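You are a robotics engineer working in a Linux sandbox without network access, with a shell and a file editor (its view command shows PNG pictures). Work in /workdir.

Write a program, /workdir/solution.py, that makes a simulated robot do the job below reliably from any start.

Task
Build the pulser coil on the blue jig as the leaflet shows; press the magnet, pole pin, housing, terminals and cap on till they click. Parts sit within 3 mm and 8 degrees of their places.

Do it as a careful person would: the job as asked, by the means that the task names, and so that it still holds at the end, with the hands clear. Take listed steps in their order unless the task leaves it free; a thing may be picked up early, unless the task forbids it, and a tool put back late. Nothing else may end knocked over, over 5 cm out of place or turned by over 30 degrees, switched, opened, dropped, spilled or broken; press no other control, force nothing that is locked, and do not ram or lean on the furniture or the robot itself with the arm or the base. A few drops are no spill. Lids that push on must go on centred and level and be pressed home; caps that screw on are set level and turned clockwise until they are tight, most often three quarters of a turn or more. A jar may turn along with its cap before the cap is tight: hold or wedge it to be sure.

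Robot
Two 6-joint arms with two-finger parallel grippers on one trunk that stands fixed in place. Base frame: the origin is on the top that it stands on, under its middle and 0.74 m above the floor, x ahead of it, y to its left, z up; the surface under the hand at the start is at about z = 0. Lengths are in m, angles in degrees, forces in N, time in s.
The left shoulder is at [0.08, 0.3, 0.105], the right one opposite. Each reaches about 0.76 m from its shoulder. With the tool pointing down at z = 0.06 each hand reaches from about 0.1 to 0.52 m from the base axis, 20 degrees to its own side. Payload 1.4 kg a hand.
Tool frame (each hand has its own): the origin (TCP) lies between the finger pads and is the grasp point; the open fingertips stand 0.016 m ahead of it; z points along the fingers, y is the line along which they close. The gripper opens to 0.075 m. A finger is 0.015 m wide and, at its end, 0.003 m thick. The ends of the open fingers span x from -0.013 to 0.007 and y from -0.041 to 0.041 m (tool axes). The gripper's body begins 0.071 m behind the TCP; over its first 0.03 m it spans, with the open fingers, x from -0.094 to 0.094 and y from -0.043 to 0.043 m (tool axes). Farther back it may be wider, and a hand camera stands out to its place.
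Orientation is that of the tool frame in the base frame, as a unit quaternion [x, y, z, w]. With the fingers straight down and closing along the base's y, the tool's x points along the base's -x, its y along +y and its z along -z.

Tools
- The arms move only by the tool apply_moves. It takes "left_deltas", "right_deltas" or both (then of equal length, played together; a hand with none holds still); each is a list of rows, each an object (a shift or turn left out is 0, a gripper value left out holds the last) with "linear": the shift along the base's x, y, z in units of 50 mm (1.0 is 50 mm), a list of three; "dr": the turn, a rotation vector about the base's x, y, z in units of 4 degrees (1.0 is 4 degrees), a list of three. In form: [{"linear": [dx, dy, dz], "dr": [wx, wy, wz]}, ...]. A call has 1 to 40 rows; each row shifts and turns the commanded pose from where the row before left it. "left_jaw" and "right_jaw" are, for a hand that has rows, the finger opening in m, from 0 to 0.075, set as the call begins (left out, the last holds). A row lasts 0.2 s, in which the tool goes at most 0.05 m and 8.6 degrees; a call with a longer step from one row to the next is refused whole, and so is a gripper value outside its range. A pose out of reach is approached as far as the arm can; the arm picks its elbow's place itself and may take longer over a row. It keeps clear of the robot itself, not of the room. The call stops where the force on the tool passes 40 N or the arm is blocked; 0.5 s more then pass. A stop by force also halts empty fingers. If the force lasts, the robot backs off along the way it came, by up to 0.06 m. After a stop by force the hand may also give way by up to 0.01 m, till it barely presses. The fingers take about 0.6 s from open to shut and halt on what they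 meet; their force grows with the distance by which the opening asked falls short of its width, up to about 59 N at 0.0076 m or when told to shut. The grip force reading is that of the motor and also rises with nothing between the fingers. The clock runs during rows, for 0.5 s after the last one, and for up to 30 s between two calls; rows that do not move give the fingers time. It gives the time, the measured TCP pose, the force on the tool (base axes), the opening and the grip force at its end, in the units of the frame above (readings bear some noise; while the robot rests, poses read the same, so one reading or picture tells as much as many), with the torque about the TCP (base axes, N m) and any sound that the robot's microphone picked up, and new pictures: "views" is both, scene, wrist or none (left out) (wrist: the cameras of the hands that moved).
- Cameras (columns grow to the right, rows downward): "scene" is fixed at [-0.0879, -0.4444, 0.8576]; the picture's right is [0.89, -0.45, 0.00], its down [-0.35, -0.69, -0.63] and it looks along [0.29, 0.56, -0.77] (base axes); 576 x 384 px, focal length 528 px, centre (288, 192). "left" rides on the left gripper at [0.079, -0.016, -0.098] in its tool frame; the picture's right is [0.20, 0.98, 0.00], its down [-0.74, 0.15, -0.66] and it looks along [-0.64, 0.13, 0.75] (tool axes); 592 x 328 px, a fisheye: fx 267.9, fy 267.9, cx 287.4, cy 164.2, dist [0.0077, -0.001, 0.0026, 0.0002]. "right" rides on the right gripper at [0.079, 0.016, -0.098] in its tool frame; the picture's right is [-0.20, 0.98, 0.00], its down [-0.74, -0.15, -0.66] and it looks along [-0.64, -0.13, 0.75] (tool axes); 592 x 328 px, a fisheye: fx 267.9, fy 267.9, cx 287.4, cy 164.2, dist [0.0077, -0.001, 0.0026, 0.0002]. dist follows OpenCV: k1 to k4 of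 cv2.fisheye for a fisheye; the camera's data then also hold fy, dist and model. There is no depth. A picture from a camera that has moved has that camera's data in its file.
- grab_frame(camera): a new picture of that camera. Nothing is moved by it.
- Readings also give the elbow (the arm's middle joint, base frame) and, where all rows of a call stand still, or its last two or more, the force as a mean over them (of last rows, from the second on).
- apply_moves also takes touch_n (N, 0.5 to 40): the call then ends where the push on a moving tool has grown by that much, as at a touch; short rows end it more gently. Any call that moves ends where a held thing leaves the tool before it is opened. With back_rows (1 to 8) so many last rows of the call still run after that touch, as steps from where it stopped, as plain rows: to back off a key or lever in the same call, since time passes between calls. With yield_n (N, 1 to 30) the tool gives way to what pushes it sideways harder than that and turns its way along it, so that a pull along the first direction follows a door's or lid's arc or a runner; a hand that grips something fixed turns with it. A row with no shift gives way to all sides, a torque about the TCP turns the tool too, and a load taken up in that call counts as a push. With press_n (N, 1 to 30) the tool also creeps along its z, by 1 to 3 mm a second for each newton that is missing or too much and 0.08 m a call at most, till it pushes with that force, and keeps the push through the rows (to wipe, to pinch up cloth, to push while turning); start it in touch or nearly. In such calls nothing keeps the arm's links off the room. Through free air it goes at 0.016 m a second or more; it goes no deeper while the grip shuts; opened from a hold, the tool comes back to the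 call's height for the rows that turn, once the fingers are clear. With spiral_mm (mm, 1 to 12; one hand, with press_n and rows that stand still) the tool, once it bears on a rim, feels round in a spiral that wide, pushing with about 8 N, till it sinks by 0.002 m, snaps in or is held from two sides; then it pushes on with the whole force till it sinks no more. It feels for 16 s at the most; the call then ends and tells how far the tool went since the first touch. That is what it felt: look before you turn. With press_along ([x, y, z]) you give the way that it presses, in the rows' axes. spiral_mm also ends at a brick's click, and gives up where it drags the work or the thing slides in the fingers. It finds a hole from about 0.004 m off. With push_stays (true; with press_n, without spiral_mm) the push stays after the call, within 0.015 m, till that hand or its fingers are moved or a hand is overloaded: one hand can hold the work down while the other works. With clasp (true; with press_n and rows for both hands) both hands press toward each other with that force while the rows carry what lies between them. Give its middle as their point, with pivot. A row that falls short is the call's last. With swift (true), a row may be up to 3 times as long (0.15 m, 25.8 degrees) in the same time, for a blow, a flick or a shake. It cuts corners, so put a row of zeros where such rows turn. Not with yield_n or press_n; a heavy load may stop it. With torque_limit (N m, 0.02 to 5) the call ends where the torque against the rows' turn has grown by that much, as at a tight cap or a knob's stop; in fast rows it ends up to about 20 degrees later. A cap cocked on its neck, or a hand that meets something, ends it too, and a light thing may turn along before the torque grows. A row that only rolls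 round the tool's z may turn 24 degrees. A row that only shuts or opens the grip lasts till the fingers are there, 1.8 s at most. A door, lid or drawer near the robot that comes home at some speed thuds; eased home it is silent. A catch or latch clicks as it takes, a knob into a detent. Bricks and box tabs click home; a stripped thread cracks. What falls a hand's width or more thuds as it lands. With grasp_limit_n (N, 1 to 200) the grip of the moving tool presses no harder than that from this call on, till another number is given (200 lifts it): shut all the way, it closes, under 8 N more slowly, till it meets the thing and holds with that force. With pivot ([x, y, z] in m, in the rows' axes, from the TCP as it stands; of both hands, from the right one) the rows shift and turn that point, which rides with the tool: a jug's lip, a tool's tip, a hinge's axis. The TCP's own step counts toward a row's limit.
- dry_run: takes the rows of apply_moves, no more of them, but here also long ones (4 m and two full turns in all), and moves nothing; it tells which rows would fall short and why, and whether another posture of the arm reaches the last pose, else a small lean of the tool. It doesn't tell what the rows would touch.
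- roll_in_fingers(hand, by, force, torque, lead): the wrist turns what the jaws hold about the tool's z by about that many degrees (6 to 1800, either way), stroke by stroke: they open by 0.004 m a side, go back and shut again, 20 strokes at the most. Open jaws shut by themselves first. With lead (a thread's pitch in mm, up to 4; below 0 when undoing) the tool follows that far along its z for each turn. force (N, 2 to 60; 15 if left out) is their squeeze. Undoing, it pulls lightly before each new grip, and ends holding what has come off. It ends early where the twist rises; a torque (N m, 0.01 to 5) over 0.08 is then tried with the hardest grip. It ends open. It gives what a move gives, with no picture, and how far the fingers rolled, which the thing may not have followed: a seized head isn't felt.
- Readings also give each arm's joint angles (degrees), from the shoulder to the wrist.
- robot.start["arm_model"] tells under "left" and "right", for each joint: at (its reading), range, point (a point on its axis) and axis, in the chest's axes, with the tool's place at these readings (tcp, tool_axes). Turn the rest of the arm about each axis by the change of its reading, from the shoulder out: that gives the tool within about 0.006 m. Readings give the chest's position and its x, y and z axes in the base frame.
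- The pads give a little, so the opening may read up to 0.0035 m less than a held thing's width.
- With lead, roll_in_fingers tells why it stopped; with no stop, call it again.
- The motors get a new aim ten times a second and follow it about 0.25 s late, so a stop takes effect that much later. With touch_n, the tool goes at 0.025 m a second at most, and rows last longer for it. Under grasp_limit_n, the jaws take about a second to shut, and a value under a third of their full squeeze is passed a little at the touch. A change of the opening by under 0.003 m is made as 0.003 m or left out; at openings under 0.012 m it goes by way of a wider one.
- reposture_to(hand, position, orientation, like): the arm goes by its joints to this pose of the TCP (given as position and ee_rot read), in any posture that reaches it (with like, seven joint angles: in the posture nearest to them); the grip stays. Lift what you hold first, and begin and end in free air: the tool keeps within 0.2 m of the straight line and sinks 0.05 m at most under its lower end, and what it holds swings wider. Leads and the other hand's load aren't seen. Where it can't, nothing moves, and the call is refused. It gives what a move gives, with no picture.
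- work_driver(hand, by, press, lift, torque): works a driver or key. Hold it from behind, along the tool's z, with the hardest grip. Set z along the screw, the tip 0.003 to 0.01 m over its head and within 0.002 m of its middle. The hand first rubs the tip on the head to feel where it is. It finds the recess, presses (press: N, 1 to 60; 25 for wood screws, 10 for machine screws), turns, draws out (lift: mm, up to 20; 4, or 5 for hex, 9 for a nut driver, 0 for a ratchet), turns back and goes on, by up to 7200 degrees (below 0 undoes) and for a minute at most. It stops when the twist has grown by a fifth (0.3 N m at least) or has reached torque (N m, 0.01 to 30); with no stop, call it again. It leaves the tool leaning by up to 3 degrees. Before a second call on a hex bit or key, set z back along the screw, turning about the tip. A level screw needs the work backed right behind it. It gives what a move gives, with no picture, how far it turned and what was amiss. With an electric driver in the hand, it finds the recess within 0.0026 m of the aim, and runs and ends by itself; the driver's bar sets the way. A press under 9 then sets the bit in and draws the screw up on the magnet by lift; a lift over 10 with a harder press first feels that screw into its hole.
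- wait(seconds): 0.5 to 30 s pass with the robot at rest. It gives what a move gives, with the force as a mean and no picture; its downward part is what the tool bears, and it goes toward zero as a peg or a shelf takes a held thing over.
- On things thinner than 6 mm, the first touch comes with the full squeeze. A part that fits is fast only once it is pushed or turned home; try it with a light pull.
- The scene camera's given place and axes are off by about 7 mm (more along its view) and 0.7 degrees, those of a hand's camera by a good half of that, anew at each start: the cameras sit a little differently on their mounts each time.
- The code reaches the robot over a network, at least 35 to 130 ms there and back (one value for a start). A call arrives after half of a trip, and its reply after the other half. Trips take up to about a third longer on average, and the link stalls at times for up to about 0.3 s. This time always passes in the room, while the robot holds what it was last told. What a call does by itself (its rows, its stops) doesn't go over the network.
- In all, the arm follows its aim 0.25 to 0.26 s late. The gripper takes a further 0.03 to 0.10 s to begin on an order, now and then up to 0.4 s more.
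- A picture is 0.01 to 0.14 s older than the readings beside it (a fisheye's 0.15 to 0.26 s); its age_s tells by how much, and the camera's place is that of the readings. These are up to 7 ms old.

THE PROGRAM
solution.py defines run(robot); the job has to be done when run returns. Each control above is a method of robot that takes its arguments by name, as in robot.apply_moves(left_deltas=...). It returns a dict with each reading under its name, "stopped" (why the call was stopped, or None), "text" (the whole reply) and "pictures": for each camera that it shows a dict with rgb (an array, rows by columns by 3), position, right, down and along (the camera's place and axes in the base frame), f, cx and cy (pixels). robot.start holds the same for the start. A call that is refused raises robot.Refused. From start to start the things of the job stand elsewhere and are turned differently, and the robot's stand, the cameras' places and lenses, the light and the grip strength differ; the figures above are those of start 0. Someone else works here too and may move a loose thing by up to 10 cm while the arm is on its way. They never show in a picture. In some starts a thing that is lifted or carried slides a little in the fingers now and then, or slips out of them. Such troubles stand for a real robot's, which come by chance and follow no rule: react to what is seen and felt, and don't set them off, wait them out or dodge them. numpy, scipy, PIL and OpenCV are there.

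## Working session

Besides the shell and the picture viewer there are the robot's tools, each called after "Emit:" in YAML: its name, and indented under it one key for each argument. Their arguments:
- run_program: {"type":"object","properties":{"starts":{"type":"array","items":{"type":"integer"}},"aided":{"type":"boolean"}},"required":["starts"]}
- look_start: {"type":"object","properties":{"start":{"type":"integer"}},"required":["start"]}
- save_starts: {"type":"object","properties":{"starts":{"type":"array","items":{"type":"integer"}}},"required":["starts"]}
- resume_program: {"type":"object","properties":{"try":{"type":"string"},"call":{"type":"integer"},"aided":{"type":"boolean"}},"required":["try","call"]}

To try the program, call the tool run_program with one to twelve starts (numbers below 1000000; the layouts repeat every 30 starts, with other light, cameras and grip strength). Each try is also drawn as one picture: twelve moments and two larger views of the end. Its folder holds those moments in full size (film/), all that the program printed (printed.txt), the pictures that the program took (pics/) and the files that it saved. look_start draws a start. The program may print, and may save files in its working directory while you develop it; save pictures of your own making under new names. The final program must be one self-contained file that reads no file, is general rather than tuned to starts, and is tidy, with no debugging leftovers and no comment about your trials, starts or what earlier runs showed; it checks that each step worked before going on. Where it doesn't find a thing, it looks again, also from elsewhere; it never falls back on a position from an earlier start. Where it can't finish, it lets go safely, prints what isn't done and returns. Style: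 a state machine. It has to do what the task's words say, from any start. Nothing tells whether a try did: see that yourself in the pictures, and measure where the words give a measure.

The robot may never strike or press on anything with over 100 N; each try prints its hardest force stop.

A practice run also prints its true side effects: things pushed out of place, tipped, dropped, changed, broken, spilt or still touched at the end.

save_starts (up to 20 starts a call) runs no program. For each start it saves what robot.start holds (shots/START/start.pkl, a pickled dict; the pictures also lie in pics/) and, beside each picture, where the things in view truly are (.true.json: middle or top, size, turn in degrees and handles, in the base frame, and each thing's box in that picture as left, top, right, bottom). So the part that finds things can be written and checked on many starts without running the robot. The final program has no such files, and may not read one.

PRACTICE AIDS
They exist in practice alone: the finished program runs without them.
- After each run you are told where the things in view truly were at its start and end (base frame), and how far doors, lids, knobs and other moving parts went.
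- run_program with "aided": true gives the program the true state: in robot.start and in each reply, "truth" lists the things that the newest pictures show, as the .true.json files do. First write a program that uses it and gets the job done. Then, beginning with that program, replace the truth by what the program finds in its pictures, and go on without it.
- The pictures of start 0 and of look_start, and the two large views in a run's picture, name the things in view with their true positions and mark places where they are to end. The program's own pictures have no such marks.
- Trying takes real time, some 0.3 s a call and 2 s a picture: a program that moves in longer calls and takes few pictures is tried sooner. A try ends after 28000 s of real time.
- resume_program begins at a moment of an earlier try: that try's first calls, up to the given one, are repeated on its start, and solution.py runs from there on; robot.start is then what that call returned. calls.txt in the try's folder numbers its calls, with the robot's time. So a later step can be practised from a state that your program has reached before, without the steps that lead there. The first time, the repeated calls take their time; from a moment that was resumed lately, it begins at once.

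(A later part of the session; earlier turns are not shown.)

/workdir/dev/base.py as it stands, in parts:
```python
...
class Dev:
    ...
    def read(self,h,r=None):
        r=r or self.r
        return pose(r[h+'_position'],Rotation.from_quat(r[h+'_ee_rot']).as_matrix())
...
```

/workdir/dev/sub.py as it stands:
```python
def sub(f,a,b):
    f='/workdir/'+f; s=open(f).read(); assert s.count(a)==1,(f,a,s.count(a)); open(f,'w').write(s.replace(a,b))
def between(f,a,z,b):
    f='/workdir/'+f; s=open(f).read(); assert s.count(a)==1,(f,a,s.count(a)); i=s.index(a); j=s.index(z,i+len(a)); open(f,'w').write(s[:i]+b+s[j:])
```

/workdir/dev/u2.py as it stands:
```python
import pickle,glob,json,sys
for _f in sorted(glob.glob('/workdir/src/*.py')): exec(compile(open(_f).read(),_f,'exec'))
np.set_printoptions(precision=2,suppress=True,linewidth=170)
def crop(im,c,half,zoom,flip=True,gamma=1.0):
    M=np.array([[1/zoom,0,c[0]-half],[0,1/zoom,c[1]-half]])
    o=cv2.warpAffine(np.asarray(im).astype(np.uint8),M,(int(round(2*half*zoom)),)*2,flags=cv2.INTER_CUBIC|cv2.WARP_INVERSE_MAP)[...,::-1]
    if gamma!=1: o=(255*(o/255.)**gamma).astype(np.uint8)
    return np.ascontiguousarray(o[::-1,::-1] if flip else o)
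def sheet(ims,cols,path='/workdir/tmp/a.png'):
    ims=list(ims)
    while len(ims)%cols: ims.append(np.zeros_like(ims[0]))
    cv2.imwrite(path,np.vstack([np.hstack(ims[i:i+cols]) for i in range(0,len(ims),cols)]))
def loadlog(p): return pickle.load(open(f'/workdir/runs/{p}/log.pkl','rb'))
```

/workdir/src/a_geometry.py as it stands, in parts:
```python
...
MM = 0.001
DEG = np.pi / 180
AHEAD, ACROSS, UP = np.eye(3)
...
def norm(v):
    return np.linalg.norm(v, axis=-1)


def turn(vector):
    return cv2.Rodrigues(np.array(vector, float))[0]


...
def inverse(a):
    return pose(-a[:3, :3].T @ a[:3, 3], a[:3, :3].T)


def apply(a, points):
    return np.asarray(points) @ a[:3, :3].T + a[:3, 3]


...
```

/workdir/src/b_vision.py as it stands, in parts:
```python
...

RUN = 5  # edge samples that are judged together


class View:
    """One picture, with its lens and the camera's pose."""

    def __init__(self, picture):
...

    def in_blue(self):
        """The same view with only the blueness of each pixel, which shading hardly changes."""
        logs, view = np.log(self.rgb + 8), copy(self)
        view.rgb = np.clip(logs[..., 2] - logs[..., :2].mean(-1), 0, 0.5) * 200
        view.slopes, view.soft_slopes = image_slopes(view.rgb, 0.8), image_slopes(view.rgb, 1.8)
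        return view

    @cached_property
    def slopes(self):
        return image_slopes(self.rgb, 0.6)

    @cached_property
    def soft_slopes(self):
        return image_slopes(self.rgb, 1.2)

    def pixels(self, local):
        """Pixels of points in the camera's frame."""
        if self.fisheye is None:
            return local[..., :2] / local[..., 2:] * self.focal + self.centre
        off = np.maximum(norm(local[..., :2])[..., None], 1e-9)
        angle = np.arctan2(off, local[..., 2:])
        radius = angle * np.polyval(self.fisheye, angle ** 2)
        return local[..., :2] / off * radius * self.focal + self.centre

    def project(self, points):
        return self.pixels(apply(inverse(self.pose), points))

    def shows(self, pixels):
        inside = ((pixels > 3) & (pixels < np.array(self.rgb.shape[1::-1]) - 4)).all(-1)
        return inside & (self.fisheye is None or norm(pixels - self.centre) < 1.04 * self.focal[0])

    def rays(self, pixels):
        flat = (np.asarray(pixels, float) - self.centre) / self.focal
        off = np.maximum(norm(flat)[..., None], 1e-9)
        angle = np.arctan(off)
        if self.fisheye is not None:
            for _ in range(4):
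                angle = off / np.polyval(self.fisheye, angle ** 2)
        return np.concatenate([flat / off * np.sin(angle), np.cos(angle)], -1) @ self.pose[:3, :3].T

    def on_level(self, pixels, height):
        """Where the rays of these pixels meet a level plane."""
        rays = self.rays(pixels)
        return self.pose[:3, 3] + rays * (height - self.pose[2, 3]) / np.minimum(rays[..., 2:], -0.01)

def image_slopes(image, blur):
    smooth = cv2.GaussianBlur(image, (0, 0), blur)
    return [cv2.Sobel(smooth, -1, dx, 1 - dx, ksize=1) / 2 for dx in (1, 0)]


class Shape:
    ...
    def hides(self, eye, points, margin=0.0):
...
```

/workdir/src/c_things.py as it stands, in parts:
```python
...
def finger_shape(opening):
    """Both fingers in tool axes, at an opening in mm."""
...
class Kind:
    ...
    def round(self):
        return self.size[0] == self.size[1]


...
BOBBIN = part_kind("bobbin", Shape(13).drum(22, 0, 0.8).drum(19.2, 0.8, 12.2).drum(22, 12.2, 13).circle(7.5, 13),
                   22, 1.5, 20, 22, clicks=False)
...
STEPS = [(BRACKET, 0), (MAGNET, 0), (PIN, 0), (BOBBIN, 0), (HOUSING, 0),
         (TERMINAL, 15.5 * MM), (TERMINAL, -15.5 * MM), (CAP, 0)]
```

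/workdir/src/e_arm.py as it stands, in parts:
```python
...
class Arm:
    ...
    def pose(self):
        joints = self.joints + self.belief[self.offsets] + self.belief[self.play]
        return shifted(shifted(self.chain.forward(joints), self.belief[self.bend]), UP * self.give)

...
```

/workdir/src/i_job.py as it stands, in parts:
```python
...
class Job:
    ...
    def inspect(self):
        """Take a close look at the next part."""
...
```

Emit:
run_program:
  starts: [31,34,35,37,44,45,47,49,50,55,43,59]
  aided: true

```text
start 31: the program ran to its end; ended at 118 s after 72 calls; force stops 0; side effects: none; picture: runs/014_start31/film.png
truly, at the start (base frame, m): coil bracket middle [0.392, -0.068, 0.006], turned 28.0 degrees; wound bobbin middle [0.425, -0.141, 0.007], turned 24.0 degrees; round magnet middle [0.355, -0.006, 0.005], turned -88.0 degrees; pole pin middle [0.085, 0.052, 0.013], turned -124.0 degrees; coil housing middle [0.27, -0.379, 0.023], turned 85.0 degrees; green terminal middle [0.306, -0.008, 0.013], turned -82.0 degrees; green terminal middle [0.219, 0.011, 0.013], turned -177.0 degrees; red pole cap middle [0.348, 0.102, 0.015], turned -72.0 degrees; yellow plug middle [0.351, 0.288, 0.007], turned -90.0 degrees; white plug middle [0.351, 0.352, 0.007], turned -90.0 degrees; yellow plug middle [0.351, 0.232, 0.007], turned -90.0 degrees; short parts board middle [0.318, -0.294, 0.009], turned -76.0 degrees; white plug middle [0.351, 0.408, 0.007], turned -90.0 degrees; yellow lead middle [0.235, 0.26, 0.003]; green plug middle [0.351, 0.47, 0.006], turned -90.0 degrees; white lead middle [0.235, 0.38, 0.003]
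truly, at the end (base frame, m): coil bracket middle [0.392, -0.068, 0.006], turned 28.0 degrees; wound bobbin middle [0.425, -0.141, 0.007], turned 24.0 degrees; round magnet middle [0.355, -0.006, 0.005], turned -88.0 degrees; pole pin middle [0.085, 0.052, 0.013], turned -124.0 degrees; coil housing middle [0.27, -0.379, 0.023], turned 85.0 degrees; green terminal middle [0.306, -0.008, 0.013], turned -82.0 degrees; green terminal middle [0.219, 0.011, 0.013], turned -177.0 degrees; red pole cap middle [0.348, 0.102, 0.015], turned -72.0 degrees; long parts board middle [0.317, 0.105, 0.005], turned -77.0 degrees; yellow plug middle [0.351, 0.232, 0.007], turned -90.0 degrees; short parts board middle [0.318, -0.294, 0.009], turned -76.0 degrees; yellow plug middle [0.351, 0.288, 0.007], turned -90.0 degrees; yellow lead middle [0.235, 0.26, 0.003]; white plug middle [0.351, 0.352, 0.007], turned -90.0 degrees; coil leaflet middle [0.567, -0.069, 0.133], turned -88.0 degrees

start 34: the program ran to its end; ended at 115 s after 71 calls; force stops 0; side effects: none; picture: runs/014_start34/film.png
truly, at the start (base frame, m): coil bracket middle [0.376, 0.203, 0.012], turned 65.0 degrees; wound bobbin middle [0.194, -0.068, 0.007], turned -65.0 degrees; round magnet middle [0.156, 0.218, 0.005], turned 30.0 degrees; pole pin middle [0.406, 0.007, 0.013], turned 57.0 degrees; coil housing middle [0.421, -0.19, 0.015], turned 107.0 degrees; green terminal middle [0.356, -0.049, 0.013], turned 94.0 degrees; green terminal middle [0.389, -0.261, 0.013], turned 8.0 degrees; red pole cap middle [0.403, -0.035, 0.006], turned -99.0 degrees; yellow plug middle [0.351, 0.282, 0.007], turned -90.0 degrees; yellow plug middle [0.351, 0.338, 0.007], turned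 -90.0 degrees; white plug middle [0.351, 0.402, 0.007], turned -90.0 degrees; short parts board middle [0.29, -0.21, 0.009], turned -90.0 degrees; yellow lead middle [0.235, 0.31, 0.003]; white plug middle [0.351, 0.458, 0.007], turned -90.0 degrees; white lead middle [0.235, 0.43, 0.003]; long parts board middle [0.267, 0.113, 0.005], turned -83.0 degrees
truly, at the end (base frame, m): coil bracket middle [0.376, 0.203, 0.012], turned 65.0 degrees; wound bobbin middle [0.194, -0.068, 0.007], turned -65.0 degrees; round magnet middle [0.079, 0.221, 0.005], turned 28.0 degrees; pole pin middle [0.406, 0.007, 0.013], turned 57.0 degrees; coil housing middle [0.421, -0.19, 0.015], turned 107.0 degrees; green terminal middle [0.356, -0.049, 0.013], turned 94.0 degrees; green terminal middle [0.389, -0.261, 0.013], turned 8.0 degrees; red pole cap middle [0.403, -0.035, 0.006], turned -99.0 degrees; short parts board middle [0.29, -0.21, 0.009], turned -90.0 degrees; long parts board middle [0.267, 0.113, 0.005], turned -83.0 degrees; coil leaflet middle [0.569, -0.04, 0.133], turned -90.0 degrees; yellow lead middle [0.235, 0.31, 0.003]; yellow plug middle [0.351, 0.282, 0.007], turned -90.0 degrees; yellow plug middle [0.351, 0.338, 0.007], turned -90.0 degrees

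start 35: the program ran to its end; ended at 109 s after 72 calls; force stops 0; side effects: none; picture: runs/014_start35/film.png
truly, at the start (base frame, m): coil bracket middle [0.465, 0.106, 0.006], turned 106.0 degrees; wound bobbin middle [0.157, 0.047, 0.007], turned 34.0 degrees; round magnet middle [0.434, 0.12, 0.005], turned -178.0 degrees; pole pin middle [0.436, 0.198, 0.013], turned -163.0 degrees; coil housing middle [0.45, -0.181, 0.015], turned 147.0 degrees; green terminal middle [0.231, -0.273, 0.013], turned 120.0 degrees; green terminal middle [0.241, -0.335, 0.013], turned -28.0 degrees; red pole cap middle [0.437, -0.069, 0.006], turned 12.0 degrees; yellow plug middle [0.401, 0.288, 0.007], turned -90.0 degrees; white plug middle [0.401, 0.352, 0.007], turned -90.0 degrees; yellow plug middle [0.401, 0.232, 0.007], turned -90.0 degrees; short parts board middle [0.352, -0.262, 0.009], turned -92.0 degrees; white plug middle [0.401, 0.408, 0.007], turned -90.0 degrees; yellow lead middle [0.285, 0.26, 0.003]; white lead middle [0.285, 0.38, 0.003]; green plug middle [0.401, 0.47, 0.006], turned -90.0 degrees
truly, at the end (base frame, m): coil bracket middle [0.465, 0.106, 0.006], turned 106.0 degrees; wound bobbin middle [0.157, 0.047, 0.007], turned 34.0 degrees; round magnet middle [0.434, 0.12, 0.005], turned -178.0 degrees; pole pin middle [0.436, 0.198, 0.013], turned -163.0 degrees; coil housing middle [0.45, -0.181, 0.015], turned 147.0 degrees; green terminal middle [0.231, -0.273, 0.013], turned 120.0 degrees; green terminal middle [0.241, -0.335, 0.013], turned -28.0 degrees; red pole cap middle [0.437, -0.069, 0.006], turned 12.0 degrees; yellow plug middle [0.401, 0.232, 0.007], turned -90.0 degrees; yellow plug middle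 [0.401, 0.288, 0.007], turned -90.0 degrees; white plug middle [0.401, 0.352, 0.007], turned -90.0 degrees; yellow lead middle [0.285, 0.26, 0.003]; long parts board middle [0.317, 0.071, 0.005], turned -79.0 degrees; short parts board middle [0.352, -0.262, 0.009], turned -92.0 degrees; white lead middle [0.285, 0.38, 0.003]; coil leaflet middle [0.589, -0.173, 0.133], turned -90.0 degrees

start 37: the program ran to its end; ended at 107 s after 72 calls; force stops 0; side effects: none; picture: runs/014_start37/film.png
truly, at the start (base frame, m): coil bracket middle [0.295, 0.262, 0.015], turned 164.0 degrees; wound bobbin middle [0.409, 0.015, 0.007], turned 132.0 degrees; round magnet middle [0.494, 0.199, 0.005], turned -104.0 degrees; coil housing middle [0.217, -0.145, 0.015], turned 156.0 degrees; green terminal middle [0.278, 0.199, 0.022], turned 82.0 degrees; green terminal middle [0.461, -0.247, 0.013], turned -106.0 degrees; red pole cap middle [0.455, 0.129, 0.006], turned 19.0 degrees; yellow plug middle [0.401, 0.332, 0.007], turned -90.0 degrees; yellow plug middle [0.401, 0.388, 0.007], turned -90.0 degrees; short parts board middle [0.367, -0.196, 0.009], turned -76.0 degrees; yellow lead middle [0.285, 0.36, 0.003]; long parts board middle [0.299, 0.203, 0.005], turned -82.0 degrees; white plug middle [0.401, 0.452, 0.007], turned -90.0 degrees; white plug middle [0.401, 0.508, 0.007], turned -90.0 degrees; white lead middle [0.285, 0.48, 0.003]; green plug middle [0.401, 0.57, 0.006], turned -90.0 degrees
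truly, at the end (base frame, m): coil bracket middle [0.295, 0.262, 0.015], turned 164.0 degrees; wound bobbin middle [0.409, 0.015, 0.007], turned 132.0 degrees; round magnet middle [0.494, 0.199, 0.005], turned -104.0 degrees; coil housing middle [0.217, -0.145, 0.015], turned 156.0 degrees; green terminal middle [0.461, -0.247, 0.013], turned -106.0 degrees; red pole cap middle [0.455, 0.129, 0.006], turned 19.0 degrees; long parts board middle [0.299, 0.203, 0.005], turned -82.0 degrees; short parts board middle [0.367, -0.196, 0.009], turned -76.0 degrees; coil leaflet middle [0.603, -0.081, 0.133], turned -87.0 degrees; yellow lead middle [0.285, 0.36, 0.003]; white plug middle [0.401, 0.452, 0.007], turned -90.0 degrees; white plug middle [0.401, 0.508, 0.007], turned -90.0 degrees; white lead middle [0.285, 0.48, 0.003]; green plug middle [0.401, 0.57, 0.006], turned -90.0 degrees

start 44: the program ran to its end; ended at 103 s after 72 calls; force stops 0; side effects: none; picture: runs/014_start44/film.png
truly, at the start (base frame, m): coil bracket middle [0.387, -0.137, 0.006], turned -124.0 degrees; wound bobbin middle [0.177, 0.064, 0.007], turned -155.0 degrees; round magnet middle [0.421, 0.029, 0.005], turned 94.0 degrees; pole pin middle [0.351, 0.172, 0.022], turned -131.0 degrees; coil housing middle [0.408, 0.079, 0.015], turned -21.0 degrees; green terminal middle [0.368, 0.068, 0.005], turned 103.0 degrees; green terminal middle [0.37, 0.086, 0.005], turned 131.0 degrees; red pole cap middle [0.216, -0.118, 0.015], turned 140.0 degrees; yellow plug middle [0.401, 0.332, 0.007], turned -90.0 degrees; yellow plug middle [0.401, 0.388, 0.007], turned -90.0 degrees; yellow lead middle [0.285, 0.36, 0.003]; long parts board middle [0.327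, 0.173, 0.005], turned -86.0 degrees; white plug middle [0.401, 0.452, 0.007], turned -90.0 degrees; white plug middle [0.401, 0.508, 0.007], turned -90.0 degrees; white lead middle [0.285, 0.48, 0.003]; green plug middle [0.401, 0.57, 0.006], turned -90.0 degrees
truly, at the end (base frame, m): coil bracket middle [0.387, -0.137, 0.006], turned -124.0 degrees; wound bobbin middle [0.177, 0.064, 0.007], turned -155.0 degrees; round magnet middle [0.421, 0.029, 0.005], turned 94.0 degrees; pole pin middle [0.351, 0.172, 0.022], turned -131.0 degrees; coil housing middle [0.408, 0.079, 0.015], turned -21.0 degrees; green terminal middle [0.368, 0.068, 0.005], turned 103.0 degrees; green terminal middle [0.37, 0.086, 0.005], turned 131.0 degrees; red pole cap middle [0.216, -0.118, 0.015], turned 140.0 degrees; long parts board middle [0.327, 0.173, 0.005], turned -86.0 degrees; coil leaflet middle [0.597, 0.031, 0.133], turned -89.0 degrees; short parts board middle [0.229, -0.088, 0.009], turned -69.0 degrees; yellow plug middle [0.401, 0.332, 0.007], turned -90.0 degrees; yellow lead middle [0.285, 0.36, 0.003]; yellow plug middle [0.401, 0.388, 0.007], turned -90.0 degrees

start 45: the program ran to its end; ended at 109 s after 70 calls; force stops 0; side effects: none; picture: runs/014_start45/film.png
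truly, at the start (base frame, m): coil bracket middle [0.302, 0.242, 0.015], turned -167.0 degrees; wound bobbin middle [0.062, -0.064, 0.007], turned 172.0 degrees; round magnet middle [0.049, 0.088, 0.005], turned -138.0 degrees; pole pin middle [0.085, 0.136, 0.013], turned 128.0 degrees; coil housing middle [0.354, 0.096, 0.02], turned 131.0 degrees; green terminal middle [0.381, -0.036, 0.013], turned 22.0 degrees; green terminal middle [0.363, -0.133, 0.013], turned 36.0 degrees; red pole cap middle [0.298, 0.092, 0.006], turned 165.0 degrees; yellow plug middle [0.301, 0.332, 0.007], turned -90.0 degrees; yellow plug middle [0.301, 0.388, 0.007], turned -90.0 degrees; white plug middle [0.301, 0.452, 0.007], turned -90.0 degrees; long parts board middle [0.25, 0.18, 0.005], turned -90.0 degrees; short parts board middle [0.24, -0.16, 0.009], turned -90.0 degrees; yellow lead middle [0.185, 0.36, 0.003]; white plug middle [0.301, 0.508, 0.007], turned -90.0 degrees; white lead middle [0.185, 0.48, 0.003]
truly, at the end (base frame, m): coil bracket middle [0.302, 0.242, 0.015], turned -167.0 degrees; wound bobbin middle [0.062, -0.064, 0.007], turned 172.0 degrees; round magnet middle [0.049, 0.088, 0.005], turned -138.0 degrees; pole pin middle [0.085, 0.136, 0.013], turned 128.0 degrees; coil housing middle [0.354, 0.096, 0.02], turned 131.0 degrees; green terminal middle [0.381, -0.036, 0.013], turned 22.0 degrees; green terminal middle [0.363, -0.133, 0.013], turned 36.0 degrees; red pole cap middle [0.308, 0.003, 0.006], turned 162.0 degrees; long parts board middle [0.25, 0.18, 0.005], turned -90.0 degrees; short parts board middle [0.24, -0.16, 0.009], turned -90.0 degrees; coil leaflet middle [0.51, 0.007, 0.133], turned -91.0 degrees; yellow lead middle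 [0.185, 0.36, 0.003]; yellow plug middle [0.301, 0.388, 0.007], turned -90.0 degrees; white plug middle [0.301, 0.452, 0.007], turned -90.0 degrees; white lead middle [0.185, 0.48, 0.003]; white plug middle [0.301, 0.508, 0.007], turned -90.0 degrees

start 47: the program ran to its end; ended at 104 s after 72 calls; force stops 0; side effects: none; picture: runs/014_start47/film.png
truly, at the start (base frame, m): coil bracket middle [0.166, 0.108, 0.006], turned 116.0 degrees; wound bobbin middle [0.368, 0.29, 0.007], turned 105.0 degrees; round magnet middle [0.178, 0.021, 0.005], turned 75.0 degrees; pole pin middle [0.421, 0.237, 0.005], turned -47.0 degrees; coil housing middle [0.405, -0.288, 0.015], turned 137.0 degrees; green terminal middle [0.311, 0.09, 0.022], turned -80.0 degrees; green terminal middle [0.242, -0.188, 0.013], turned 162.0 degrees; red pole cap middle [0.244, 0.033, 0.006], turned 137.0 degrees; yellow plug middle [0.401, 0.332, 0.007], turned -90.0 degrees; yellow plug middle [0.401, 0.388, 0.007], turned -90.0 degrees; yellow lead middle [0.285, 0.36, 0.003]; short parts board middle [0.34, -0.16, 0.009], turned -90.0 degrees; white plug middle [0.401, 0.452, 0.007], turned -90.0 degrees; long parts board middle [0.331, 0.151, 0.005], turned -93.0 degrees; white plug middle [0.401, 0.508, 0.007], turned -90.0 degrees; white lead middle [0.285, 0.48, 0.003]
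truly, at the end (base frame, m): coil bracket middle [0.166, 0.108, 0.006], turned 116.0 degrees; wound bobbin middle [0.368, 0.29, 0.007], turned 105.0 degrees; round magnet middle [0.178, 0.021, 0.005], turned 75.0 degrees; coil housing middle [0.405, -0.288, 0.015], turned 137.0 degrees; green terminal middle [0.311, 0.09, 0.022], turned -80.0 degrees; green terminal middle [0.242, -0.188, 0.013], turned 162.0 degrees; red pole cap middle [0.244, 0.033, 0.006], turned 137.0 degrees; long parts board middle [0.331, 0.151, 0.005], turned -93.0 degrees; short parts board middle [0.34, -0.16, 0.009], turned -90.0 degrees; yellow lead middle [0.285, 0.36, 0.003]; coil leaflet middle [0.583, -0.037, 0.133], turned -90.0 degrees; white lead middle [0.285, 0.48, 0.003]

start 49: the program ran to its end; ended at 109 s after 72 calls; force stops 0; side effects: none; picture: runs/014_start49/film.png
truly, at the start (base frame, m): coil bracket middle [0.275, 0.156, 0.015], turned -82.0 degrees; wound bobbin middle [0.151, -0.083, 0.007], turned -66.0 degrees; round magnet middle [0.427, -0.014, 0.005], turned -26.0 degrees; pole pin middle [0.271, -0.045, 0.013], turned -53.0 degrees; coil housing middle [0.416, -0.075, 0.015], turned -121.0 degrees; green terminal middle [0.348, 0.007, 0.013], turned 40.0 degrees; green terminal middle [0.27, -0.112, 0.013], turned 7.0 degrees; red pole cap middle [0.34, -0.027, 0.013], turned 13.0 degrees; yellow plug middle [0.401, 0.288, 0.007], turned -90.0 degrees; white plug middle [0.401, 0.352, 0.007], turned -90.0 degrees; yellow plug middle [0.401, 0.232, 0.007], turned -90.0 degrees; short parts board middle [0.34, -0.26, 0.009], turned -90.0 degrees; white plug middle [0.401, 0.408, 0.007], turned -90.0 degrees; yellow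 lead middle [0.285, 0.26, 0.003]; white lead middle [0.285, 0.38, 0.003]; green plug middle [0.401, 0.47, 0.006], turned -90.0 degrees
truly, at the end (base frame, m): coil bracket middle [0.275, 0.156, 0.015], turned -82.0 degrees; wound bobbin middle [0.151, -0.083, 0.007], turned -66.0 degrees; round magnet middle [0.427, -0.014, 0.005], turned -26.0 degrees; pole pin middle [0.271, -0.045, 0.013], turned -53.0 degrees; coil housing middle [0.416, -0.075, 0.015], turned -121.0 degrees; green terminal middle [0.348, 0.007, 0.013], turned 40.0 degrees; green terminal middle [0.27, -0.112, 0.013], turned 7.0 degrees; red pole cap middle [0.34, -0.027, 0.013], turned 13.0 degrees; long parts board middle [0.364, 0.12, 0.005], turned -97.0 degrees; short parts board middle [0.34, -0.26, 0.009], turned -90.0 degrees; yellow plug middle [0.401, 0.232, 0.007], turned -90.0 degrees; coil leaflet middle [0.603, -0.057, 0.133], turned -92.0 degrees; yellow lead middle [0.285, 0.26, 0.003]; yellow plug middle [0.401, 0.288, 0.007], turned -90.0 degrees; white plug middle [0.401, 0.352, 0.007], turned -90.0 degrees; white lead middle [0.285, 0.38, 0.003]

start 50: the program ran to its end; ended at 110 s after 71 calls; force stops 0; side effects: none; picture: runs/014_start50/film.png
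truly, at the start (base frame, m): coil bracket middle [0.263, 0.206, 0.012], turned -19.0 degrees; wound bobbin middle [0.385, -0.097, 0.007], turned -157.0 degrees; round magnet middle [0.415, 0.02, 0.005], turned -86.0 degrees; coil housing middle [0.452, -0.244, 0.015], turned -12.0 degrees; red pole cap middle [0.473, -0.005, 0.006], turned -160.0 degrees; yellow plug middle [0.401, 0.332, 0.007], turned -90.0 degrees; long parts board middle [0.379, 0.216, 0.005], turned -79.0 degrees; yellow plug middle [0.401, 0.388, 0.007], turned -90.0 degrees; yellow lead middle [0.285, 0.36, 0.003]; white plug middle [0.401, 0.452, 0.007], turned -90.0 degrees; short parts board middle [0.251, -0.167, 0.009], turned -92.0 degrees; white plug middle [0.401, 0.508, 0.007], turned -90.0 degrees; white lead middle [0.285, 0.48, 0.003]; green plug middle [0.401, 0.57, 0.006], turned -90.0 degrees; coil leaflet middle [0.622, -0.02, 0.133], turned -90.0 degrees; wiring chart middle [0.64, 0.6, 0.18], turned -90.0 degrees
truly, at the end (base frame, m): coil bracket middle [0.263, 0.206, 0.012], turned -19.0 degrees; wound bobbin middle [0.385, -0.097, 0.007], turned -157.0 degrees; round magnet middle [0.415, 0.02, 0.005], turned -86.0 degrees; pole pin middle [0.18, 0.049, 0.013], turned 39.0 degrees; coil housing middle [0.452, -0.244, 0.015], turned -12.0 degrees; green terminal middle [0.288, 0.044, 0.005], turned -90.0 degrees; green terminal middle [0.203, -0.225, 0.022], turned -91.0 degrees; red pole cap middle [0.473, -0.005, 0.006], turned -160.0 degrees; long parts board middle [0.379, 0.216, 0.005], turned -79.0 degrees; short parts board middle [0.251, -0.167, 0.009], turned -92.0 degrees; yellow plug middle [0.401, 0.332, 0.007], turned -90.0 degrees; yellow lead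 middle [0.285, 0.36, 0.003]; coil leaflet middle [0.622, -0.02, 0.133], turned -90.0 degrees; yellow plug middle [0.401, 0.388, 0.007], turned -90.0 degrees; white plug middle [0.401, 0.452, 0.007], turned -90.0 degrees; white lead middle [0.285, 0.48, 0.003]

start 55: the program ran to its end; ended at 117 s after 72 calls; force stops 0; side effects: none; picture: runs/014_start55/film.png
truly, at the start (base frame, m): coil bracket middle [0.341, 0.065, 0.006], turned 23.0 degrees; wound bobbin middle [0.25, 0.292, 0.007], turned 82.0 degrees; round magnet middle [0.155, 0.051, 0.005], turned -116.0 degrees; pole pin middle [0.207, -0.06, 0.005], turned 86.0 degrees; coil housing middle [0.319, 0.146, 0.024], turned -144.0 degrees; green terminal middle [0.352, -0.115, 0.013], turned -44.0 degrees; red pole cap middle [0.171, 0.087, 0.006], turned -136.0 degrees; yellow plug middle [0.301, 0.332, 0.007], turned -90.0 degrees; yellow plug middle [0.301, 0.388, 0.007], turned -90.0 degrees; white plug middle [0.301, 0.452, 0.007], turned -90.0 degrees; long parts board middle [0.25, 0.18, 0.005], turned -90.0 degrees; short parts board middle [0.24, -0.16, 0.009], turned -90.0 degrees; yellow lead middle [0.185, 0.36, 0.003]; white plug middle [0.301, 0.508, 0.007], turned -90.0 degrees; white lead middle [0.185, 0.48, 0.003]; coil leaflet middle [0.515, 0.015, 0.133], turned -89.0 degrees
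truly, at the end (base frame, m): coil bracket middle [0.341, 0.065, 0.006], turned 23.0 degrees; wound bobbin middle [0.25, 0.292, 0.007], turned 82.0 degrees; pole pin middle [0.207, -0.06, 0.005], turned 86.0 degrees; coil housing middle [0.319, 0.146, 0.024], turned -144.0 degrees; green terminal middle [0.127, -0.185, 0.013], turned 81.0 degrees; green terminal middle [0.352, -0.115, 0.013], turned -44.0 degrees; short parts board middle [0.24, -0.16, 0.009], turned -90.0 degrees; long parts board middle [0.25, 0.18, 0.005], turned -90.0 degrees; coil leaflet middle [0.515, 0.015, 0.133], turned -89.0 degrees

start 43: the program ran to its end; ended at 109 s after 72 calls; force stops 0; side effects: none; picture: runs/014_start43/film.png
truly, at the start (base frame, m): coil bracket middle [0.129, 0.076, 0.015], turned 38.0 degrees; wound bobbin middle [0.185, 0.047, 0.016], turned -164.0 degrees; round magnet middle [0.454, -0.177, 0.005], turned 151.0 degrees; pole pin middle [0.387, 0.156, 0.013], turned -11.0 degrees; coil housing middle [0.447, -0.017, 0.015], turned -8.0 degrees; green terminal middle [0.428, -0.066, 0.013], turned -28.0 degrees; red pole cap middle [0.428, -0.125, 0.006], turned -72.0 degrees; yellow plug middle [0.401, 0.282, 0.007], turned -90.0 degrees; yellow plug middle [0.401, 0.338, 0.007], turned -90.0 degrees; white plug middle [0.401, 0.402, 0.007], turned -90.0 degrees; short parts board middle [0.34, -0.21, 0.009], turned -90.0 degrees; yellow lead middle [0.285, 0.31, 0.003]; white plug middle [0.401, 0.458, 0.007], turned -90.0 degrees; white lead middle [0.285, 0.43, 0.003]; green plug middle [0.401, 0.52, 0.006], turned -90.0 degrees; long parts board middle [0.225, 0.082, 0.005], turned -126.0 degrees
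truly, at the end (base frame, m): coil bracket middle [0.129, 0.076, 0.015], turned 38.0 degrees; wound bobbin middle [0.185, 0.047, 0.016], turned -164.0 degrees; round magnet middle [0.454, -0.177, 0.005], turned 151.0 degrees; pole pin middle [0.387, 0.156, 0.013], turned -11.0 degrees; coil housing middle [0.447, -0.017, 0.015], turned -8.0 degrees; green terminal middle [0.22, -0.173, 0.013], turned 106.0 degrees; green terminal middle [0.428, -0.066, 0.013], turned -28.0 degrees; red pole cap middle [0.428, -0.125, 0.006], turned -72.0 degrees; yellow plug middle [0.401, 0.282, 0.007], turned -90.0 degrees; yellow lead middle [0.285, 0.31, 0.003]; long parts board middle [0.225, 0.082, 0.005], turned -126.0 degrees; yellow plug middle [0.401, 0.338, 0.007], turned -90.0 degrees; short parts board middle [0.34, -0.21, 0.009], turned -90.0 degrees; white plug middle [0.401, 0.402, 0.007], turned -90.0 degrees; white lead middle [0.285, 0.43, 0.003]; white plug middle [0.401, 0.458, 0.007], turned -90.0 degrees

start 59: the program ran to its end; ended at 116 s after 72 calls; force stops 0; side effects: none; picture: runs/014_start59/film.png
truly, at the start (base frame, m): coil bracket middle [0.241, -0.012, 0.006], turned 91.0 degrees; wound bobbin middle [0.531, 0.266, 0.007], turned -115.0 degrees; round magnet middle [0.482, 0.013, 0.005], turned 142.0 degrees; pole pin middle [0.383, 0.069, 0.005], turned -94.0 degrees; coil housing middle [0.195, -0.126, 0.015], turned 19.0 degrees; green terminal middle [0.478, 0.058, 0.013], turned 46.0 degrees; green terminal middle [0.196, 0.05, 0.013], turned -46.0 degrees; red pole cap middle [0.463, -0.093, 0.006], turned 2.0 degrees; yellow plug middle [0.401, 0.332, 0.007], turned -90.0 degrees; yellow plug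 middle [0.401, 0.388, 0.007], turned -90.0 degrees; long parts board middle [0.35, 0.18, 0.005], turned -90.0 degrees; yellow lead middle [0.285, 0.36, 0.003]; short parts board middle [0.34, -0.16, 0.009], turned -90.0 degrees; white plug middle [0.401, 0.452, 0.007], turned -90.0 degrees; white plug middle [0.401, 0.508, 0.007], turned -90.0 degrees; white lead middle [0.285, 0.48, 0.003]
truly, at the end (base frame, m): coil bracket middle [0.241, -0.012, 0.006], turned 91.0 degrees; wound bobbin middle [0.531, 0.266, 0.007], turned -115.0 degrees; round magnet middle [0.482, 0.013, 0.005], turned 142.0 degrees; pole pin middle [0.383, 0.069, 0.005], turned -94.0 degrees; coil housing middle [0.195, -0.126, 0.015], turned 19.0 degrees; green terminal middle [0.478, 0.058, 0.013], turned 46.0 degrees; green terminal middle [0.196, 0.05, 0.013], turned -46.0 degrees; red pole cap middle [0.463, -0.093, 0.006], turned 2.0 degrees; long parts board middle [0.35, 0.18, 0.005], turned -90.0 degrees; short parts board middle [0.34, -0.16, 0.009], turned -90.0 degrees; yellow lead middle [0.285, 0.36, 0.003]; coil leaflet middle [0.617, -0.005, 0.133], turned -92.0 degrees; white lead middle [0.285, 0.48, 0.003]
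```

```bash
cd /workdir
cat > dev/data.py <<'E'
exec(open('/workdir/dev/u2.py').read())
RUNS=[f'014_start{n}' for n in (31,34,35,37,43,44,45,47,49,50,55,59)]
NAMES = {'bracket': 'coil bracket', 'magnet': 'round magnet', 'pole pin': 'pole pin', 'bobbin': 'wound bobbin', 'housing': 'coil housing', 'terminal': 'green terminal', 'cap': 'red pole cap'}
KIND={NAMES[k.name]:k for k,_ in STEPS}
def load(run):
    L=loadlog(run); V,J=pickle.load(open(f'/workdir/runs/{run}/views.pkl','rb')); out=[]
    yp=min([t for e in L for t in e[2].get('truth') or [] if t['name']=='yellow plug'],key=lambda t:t['centre'][1],default=None)
    off=(J[:3,3]-[yp['centre'][0]-.061,yp['centre'][1]-.322,0])*[1,1,0] if yp else 0
    for n,p,w,tool,state,kind in V:
        (h,pic),=L[n][2]['pictures'].items(); v=View(pic); v.pose=p; v.blockers=[(finger_shape(round(w*1e3,1)),tool,.8*MM)]
        v.n,v.state,v.kind,v.hand=n,state,kind,h
        v.truth=[dict(t,centre=np.array(t['centre'])+off) for t in L[n][2].get('truth') or []]; out.append(v)
    return out,J
def truths(views):
    T=[]
    for v in views:
        for t in v.truth:
            if not any(u['name']==t['name'] and norm(u['centre']-t['centre'])<.008 for u in T): T.append(t)
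    return T
E
cat > tmp/s2.py <<'E'
exec(open('/workdir/dev/data.py').read())
ims=[]
for run,names in (('31','housing'),('34','bracket'),('35','housing magnet'),('44','terminal housing'),('45','housing'),('47','pole'),('49','cap pole'),('50','terminal bracket'),('55','pole'),('59','pole'),('37','pole')):
    V,J=load('014_start'+run)
    for v in V:
        if v.state=='INSPECT' and v.kind.split()[0] in names:
            T=[t for t in v.truth if t['name']==NAMES[v.kind]]
            if not T: continue
            t=min(T,key=lambda t:norm(v.project(t['centre'])-[287,105])); big=v.kind in('housing','bracket')
            im=crop(v.rgb,v.project(t['centre']),64 if big else 32,1.5 if big else 3); cv2.putText(im,f"{run} t{t['tilt']}",(3,12),0,.45,(0,255,255)); ims.append(im)
sheet(ims,8)
E
python3 tmp/s2.py; grep -h '!!!' runs/014*/dbg.txt | cut -c1-150
```

```text
[42] !!! the right arm was stopped on its way [153.  218.5   5. ] 25
[40] !!! the right arm was stopped on its way [59.9 84.9  5. ] -25
[62] !!! the left arm was stopped on its way [ 72.9 -67.1   7. ] 25
[54] !!! the right arm was stopped on its way [ 206.2 -223.4   22. ] 25
```

View /workdir/tmp/a.png

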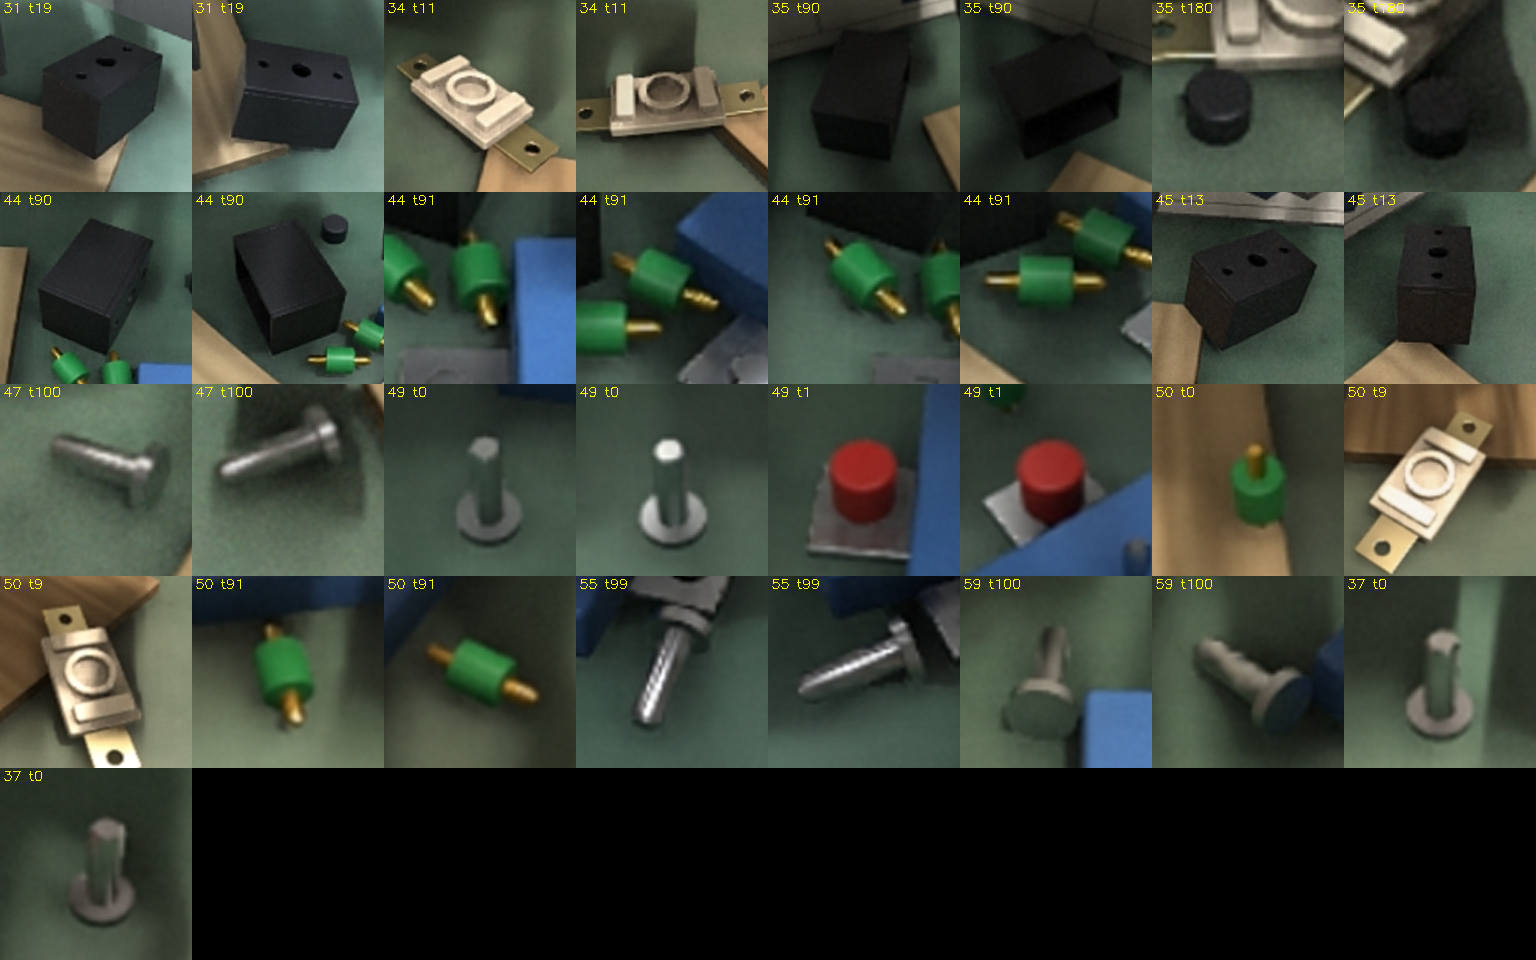

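```bash
cd /workdir && cat > tmp/s3.py <<'E'
exec(open('/workdir/dev/data.py').read())
S={}
for run in RUNS+['011_start33','011_start36','011_start41','008_start22','008_start24','008_start0','008_start9']:
    V,J=load(run)
    G=np.array([(x,y,0) for x in np.arange(-.2,.19,.01) for y in np.arange(-.3,.3,.01)])+J[:3,3]*[1,1,0]
    for v in V:
        if v.state!='SURVEY': continue
        lg=np.log(cv2.GaussianBlur(v.rgb,(0,0),.8)+6); F=np.dstack([lg.mean(-1),lg[...,0]-lg[...,1],lg[...,2]-lg[...,1]])
        def at(P,far=.33):
            P=np.atleast_2d(P); loc=apply(inverse(v.pose),P); px=v.pixels(loc); sh,w,m=v.blockers[0]; b=inverse(w)
            ok=v.shows(px)&(norm(loc)<far)&~sh.hides(b[:3,3],apply(b,loc),.004); px=px[ok].round().astype(int); return F[px[:,1],px[:,0]]
        g=at(G,.4); gr=-g[:,1]-g[:,2]; ref=np.median(g[(g[:,1]<.1)&(g[:,2]<.15)],0); S.setdefault('ref',[]).append(ref[None])
        T=truths([u for u in V if u.state=='SURVEY']); free=np.ones(len(G),bool)
        for t in T:
            d=(np.abs(apply(inverse(pose(t['centre'],turn(UP*t['yaw']*DEG))),G)[:,:2])-np.array(t['size'][:2])/2).max(1)
            if 'board' in t['name']: S.setdefault('wood',[]).append(at(G[d<-.012]+UP*.009)-ref)
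            if 'leaflet' not in t['name']: free&=d>.04
        S.setdefault('bench',[]).append(at(G[free&(norm(G-J[:3,3])>.1)])-ref)
        S.setdefault('jig',[]).append(at(J[:3,3])-ref)
        for t in v.truth:
            k=KIND.get(t['name'])
            if k and t['tilt']<5: S.setdefault(k.name,[]).append(at(t['centre']+([[.007,0,.0065],[-.007,0,.0065]] if k is BOBBIN else [[0,0,0],[.002,0,.002],[0,.002,.002],[0,-.002,0]]))-ref)
            if 'leaflet' in t['name']: S.setdefault('paper',[]).append(at(t['centre']+[[-.06,y,-.11] for y in np.arange(-.1,.1,.01)],.4)-ref)
for k,a in S.items():
    a=np.concatenate(a); print(k.ljust(9),len(a),*[np.percentile(a[:,c],(2,10,50,90,98)) for c in range(3)])
E
python3 tmp/s3.py
```

```text
Traceback (most recent call last):
  File "/workdir/tmp/s3.py", line 15, in <module>
    d=(np.abs(apply(inverse(pose(t['centre'],turn(UP*t['yaw']*DEG))),G)[:,:2])-np.array(t['size'][:2])/2).max(1)
                                                     ~^^^^^^^
KeyError: 'yaw'
```

```bash
cd /workdir && sed -i "s/t\['yaw'\]/t.get('yaw',0)/" tmp/s3.py && python3 tmp/s3.py
```

```text
Traceback (most recent call last):
  File "/workdir/tmp/s3.py", line 15, in <module>
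    d=(np.abs(apply(inverse(pose(t['centre'],turn(UP*t.get('yaw',0)*DEG))),G)[:,:2])-np.array(t['size'][:2])/2).max(1)
                                                                                              ~^^^^^^^^
KeyError: 'size'
```

```bash
cd /workdir && sed -i "s/v.truth=\[dict(t,centre=np.array(t\['centre'\])+off) for t in L\[n\]\[2\].get('truth') or \[\]\]/v.truth=[dict(t,centre=np.array(t['centre'])+off) for t in L[n][2].get('truth') or [] if 'size' in t and 'yaw' in t]/" dev/data.py && python3 tmp/s3.py
```

```text
ref       190 [4.46 4.55 4.72 4.89 5.  ] [-0.24 -0.23 -0.17 -0.12 -0.1 ] [-0.25 -0.22 -0.16 -0.12 -0.1 ]
wood      20548 [-0.58 -0.36  0.25  0.5   0.6 ] [0.23 0.33 0.35 0.37 0.39] [-0.2  -0.18 -0.14 -0.11 -0.1 ]
bench     22517 [-0.75 -0.53  0.03  0.18  0.3 ] [-0.06 -0.04  0.01  0.06  0.21] [-0.03 -0.02  0.    0.03  0.08]
jig       104 [-0.72 -0.43  0.19  0.3   0.38] [-0.25 -0.24 -0.21 -0.14 -0.11] [0.48 0.51 0.55 0.57 0.57]
bracket   185 [-0.76 -0.4   0.45  0.69  0.77] [0.16 0.19 0.23 0.25 0.26] [-0.02  0.01  0.05  0.1   0.13]
bobbin    106 [-1.11  0.12  0.66  0.84  0.92] [0.04 0.12 0.17 0.25 0.57] [-0.28  0.02  0.1   0.18  0.21]
magnet    187 [-2.06 -1.36 -0.61 -0.32 -0.12] [-0.01  0.07  0.16  0.19  0.21] [0.04 0.12 0.18 0.2  0.22]
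pole pin  186 [-0.93 -0.62 -0.34 -0.07  0.35] [-0.06 -0.03  0.04  0.32  0.34] [-0.16 -0.12  0.    0.04  0.11]
terminal  394 [-1.22 -0.96 -0.51 -0.15  0.  ] [-0.92 -0.83 -0.57 -0.16  0.19] [-0.86 -0.55 -0.43 -0.29 -0.07]
cap       217 [-1.68 -1.33 -0.51 -0.06  0.05] [0.94 1.13 1.33 1.48 1.55] [-0.11 -0.06  0.03  0.07  0.09]
paper     361 [-0.7  -0.3   0.47  0.84  0.98] [-0.18 -0.15  0.19  0.23  0.24] [0.08 0.09 0.12 0.5  0.52]
housing   184 [-1.99 -1.47 -1.04 -0.58 -0.4 ] [0.05 0.13 0.19 0.25 0.31] [-0.04  0.05  0.14  0.18  0.2 ]
```

```bash
cd /workdir && python3 - <<'E'
exec(open('dev/sub.py').read())
sub('src/b_vision.py','RUN = 5  # edge samples that are judged together\n','''RUN = 5  # edge samples that are judged together

# Hues, as log(red / green) and log(blue / green) less those of the bench, and how much they vary.
HUES = {"wood": (0.35, -0.14, 0.13), "blue": (-0.21, 0.55, 0.28), "red": (1.35, 0.03, 0.5),
        "green": (-0.64, -0.43, 0.38), "grey": (0.2, 0.12, 0.15)}
''')
sub('src/b_vision.py','''    @cached_property
    def slopes(self):''','''    @cached_property
    def evened(self):
        """The same view with its shadows lifted, so that faint edges show in them."""
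        view = copy(self)
        view.rgb = 150 * np.log(self.rgb + 25)
        view.slopes, view.soft_slopes = image_slopes(view.rgb, 0.6), image_slopes(view.rgb, 1.2)
        return view

    @cached_property
    def paints(self):
        """For each paint, how much each pixel looks like it. Steel mirrors what is around it,
        so it shows only by edges that run in all directions."""
        red, green, blue = cv2.split(np.log(cv2.GaussianBlur(self.rgb, (0, 0), 0.8) + 6))
        hue, light = np.dstack([red - green, blue - green]), (red + green + blue) / 3
        near = hue[:len(hue) // 2:4, ::4].reshape(-1, 2)
        usual = (-0.17, -0.16)
        hue -= np.median([usual, *near[norm(near - usual) < 0.16]], axis=0)
        paints = {name: 1 / (1 + (norm(hue - np.float32((a, b))) / far) ** 6) for name, (a, b, far) in HUES.items()}
        around = cv2.medianBlur(np.uint8(light[::4, ::4] * 40), 27)
        lighter = light - cv2.resize(around, light.shape[::-1]) / np.float32(40)
        paints["white"] = paints["grey"] * np.clip(lighter / 0.3, 0, 1)
        paints["black"] = paints["grey"] ** 0.5 * np.clip(-lighter / 0.3 - 0.4, 0, 1)
        dx, dy = self.evened.slopes
        xx, xy, yy = (cv2.GaussianBlur((a * b).sum(-1), (0, 0), 3) for a, b in ((dx, dx), (dx, dy), (dy, dy)))
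        least = np.maximum(0.47 * (xx + yy) - np.hypot((xx - yy) / 2, xy), 0)
        paints["steel"] = least / (least + 40)
        return paints

    @cached_property
    def slopes(self):''')
sub('src/b_vision.py','''    def rays(self, pixels):''','''    def sees(self, points):
        """The pixels of points in the room, and how well each is seen: 0 if not at all."""
        local = apply(inverse(self.pose), points)
        pixels = self.pixels(local)
        seen = self.shows(pixels)
        for shape, where, _ in self.blockers:
            back = inverse(where)
            seen[seen] = ~shape.hides(back[:3, 3], apply(back, local[seen]), 4 * MM)
        return pixels.astype(np.float32), seen * (0.25 / np.maximum(norm(local), 0.18)) ** 3

    def rays(self, pixels):''')
E
cat > tmp/s4.py <<'E'
exec(open('/workdir/dev/data.py').read())
import time
ims=[]
for run in sys.argv[1:]:
    V,J=load(run); V=[v for v in V if v.state in('SURVEY','CALIBRATE')]; t=time.time()
    xs=np.arange(J[0,3]+.3,J[0,3]-.32,-.002); ys=np.arange(J[1,3]+.4,J[1,3]-.399,-.002)
    G=np.dstack([*np.meshgrid(xs[:310],ys,indexing='ij'),np.full((310,len(ys)),.01)])
    S=[v.sees(G) for v in V]; W=sum(w for _,w in S)+.3
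    M={k:sum(cv2.remap(v.paints[k],p,None,cv2.INTER_LINEAR)*w for v,(p,w) in zip(V,S))/W for k in V[0].paints}; print(time.time()-t)
    ims+=[np.uint8(255*np.clip(np.dstack(c),0,1)) for c in ([M['grey']*.7+M['blue'],M['green']*1.5+M['wood']*.5+M['grey']*.7,M['red']*1.5+M['wood']*.7+M['grey']*.7],[M['black'],M['white'],M['white']],[M['steel']]*2+[np.maximum(M['steel'],.4*(W<1.5))])]
sheet(ims,3)
E
python3 tmp/s4.py 014_start35 014_start44 014_start59
```

```text
3.4848408699035645
2.572948932647705
2.6341135501861572
```

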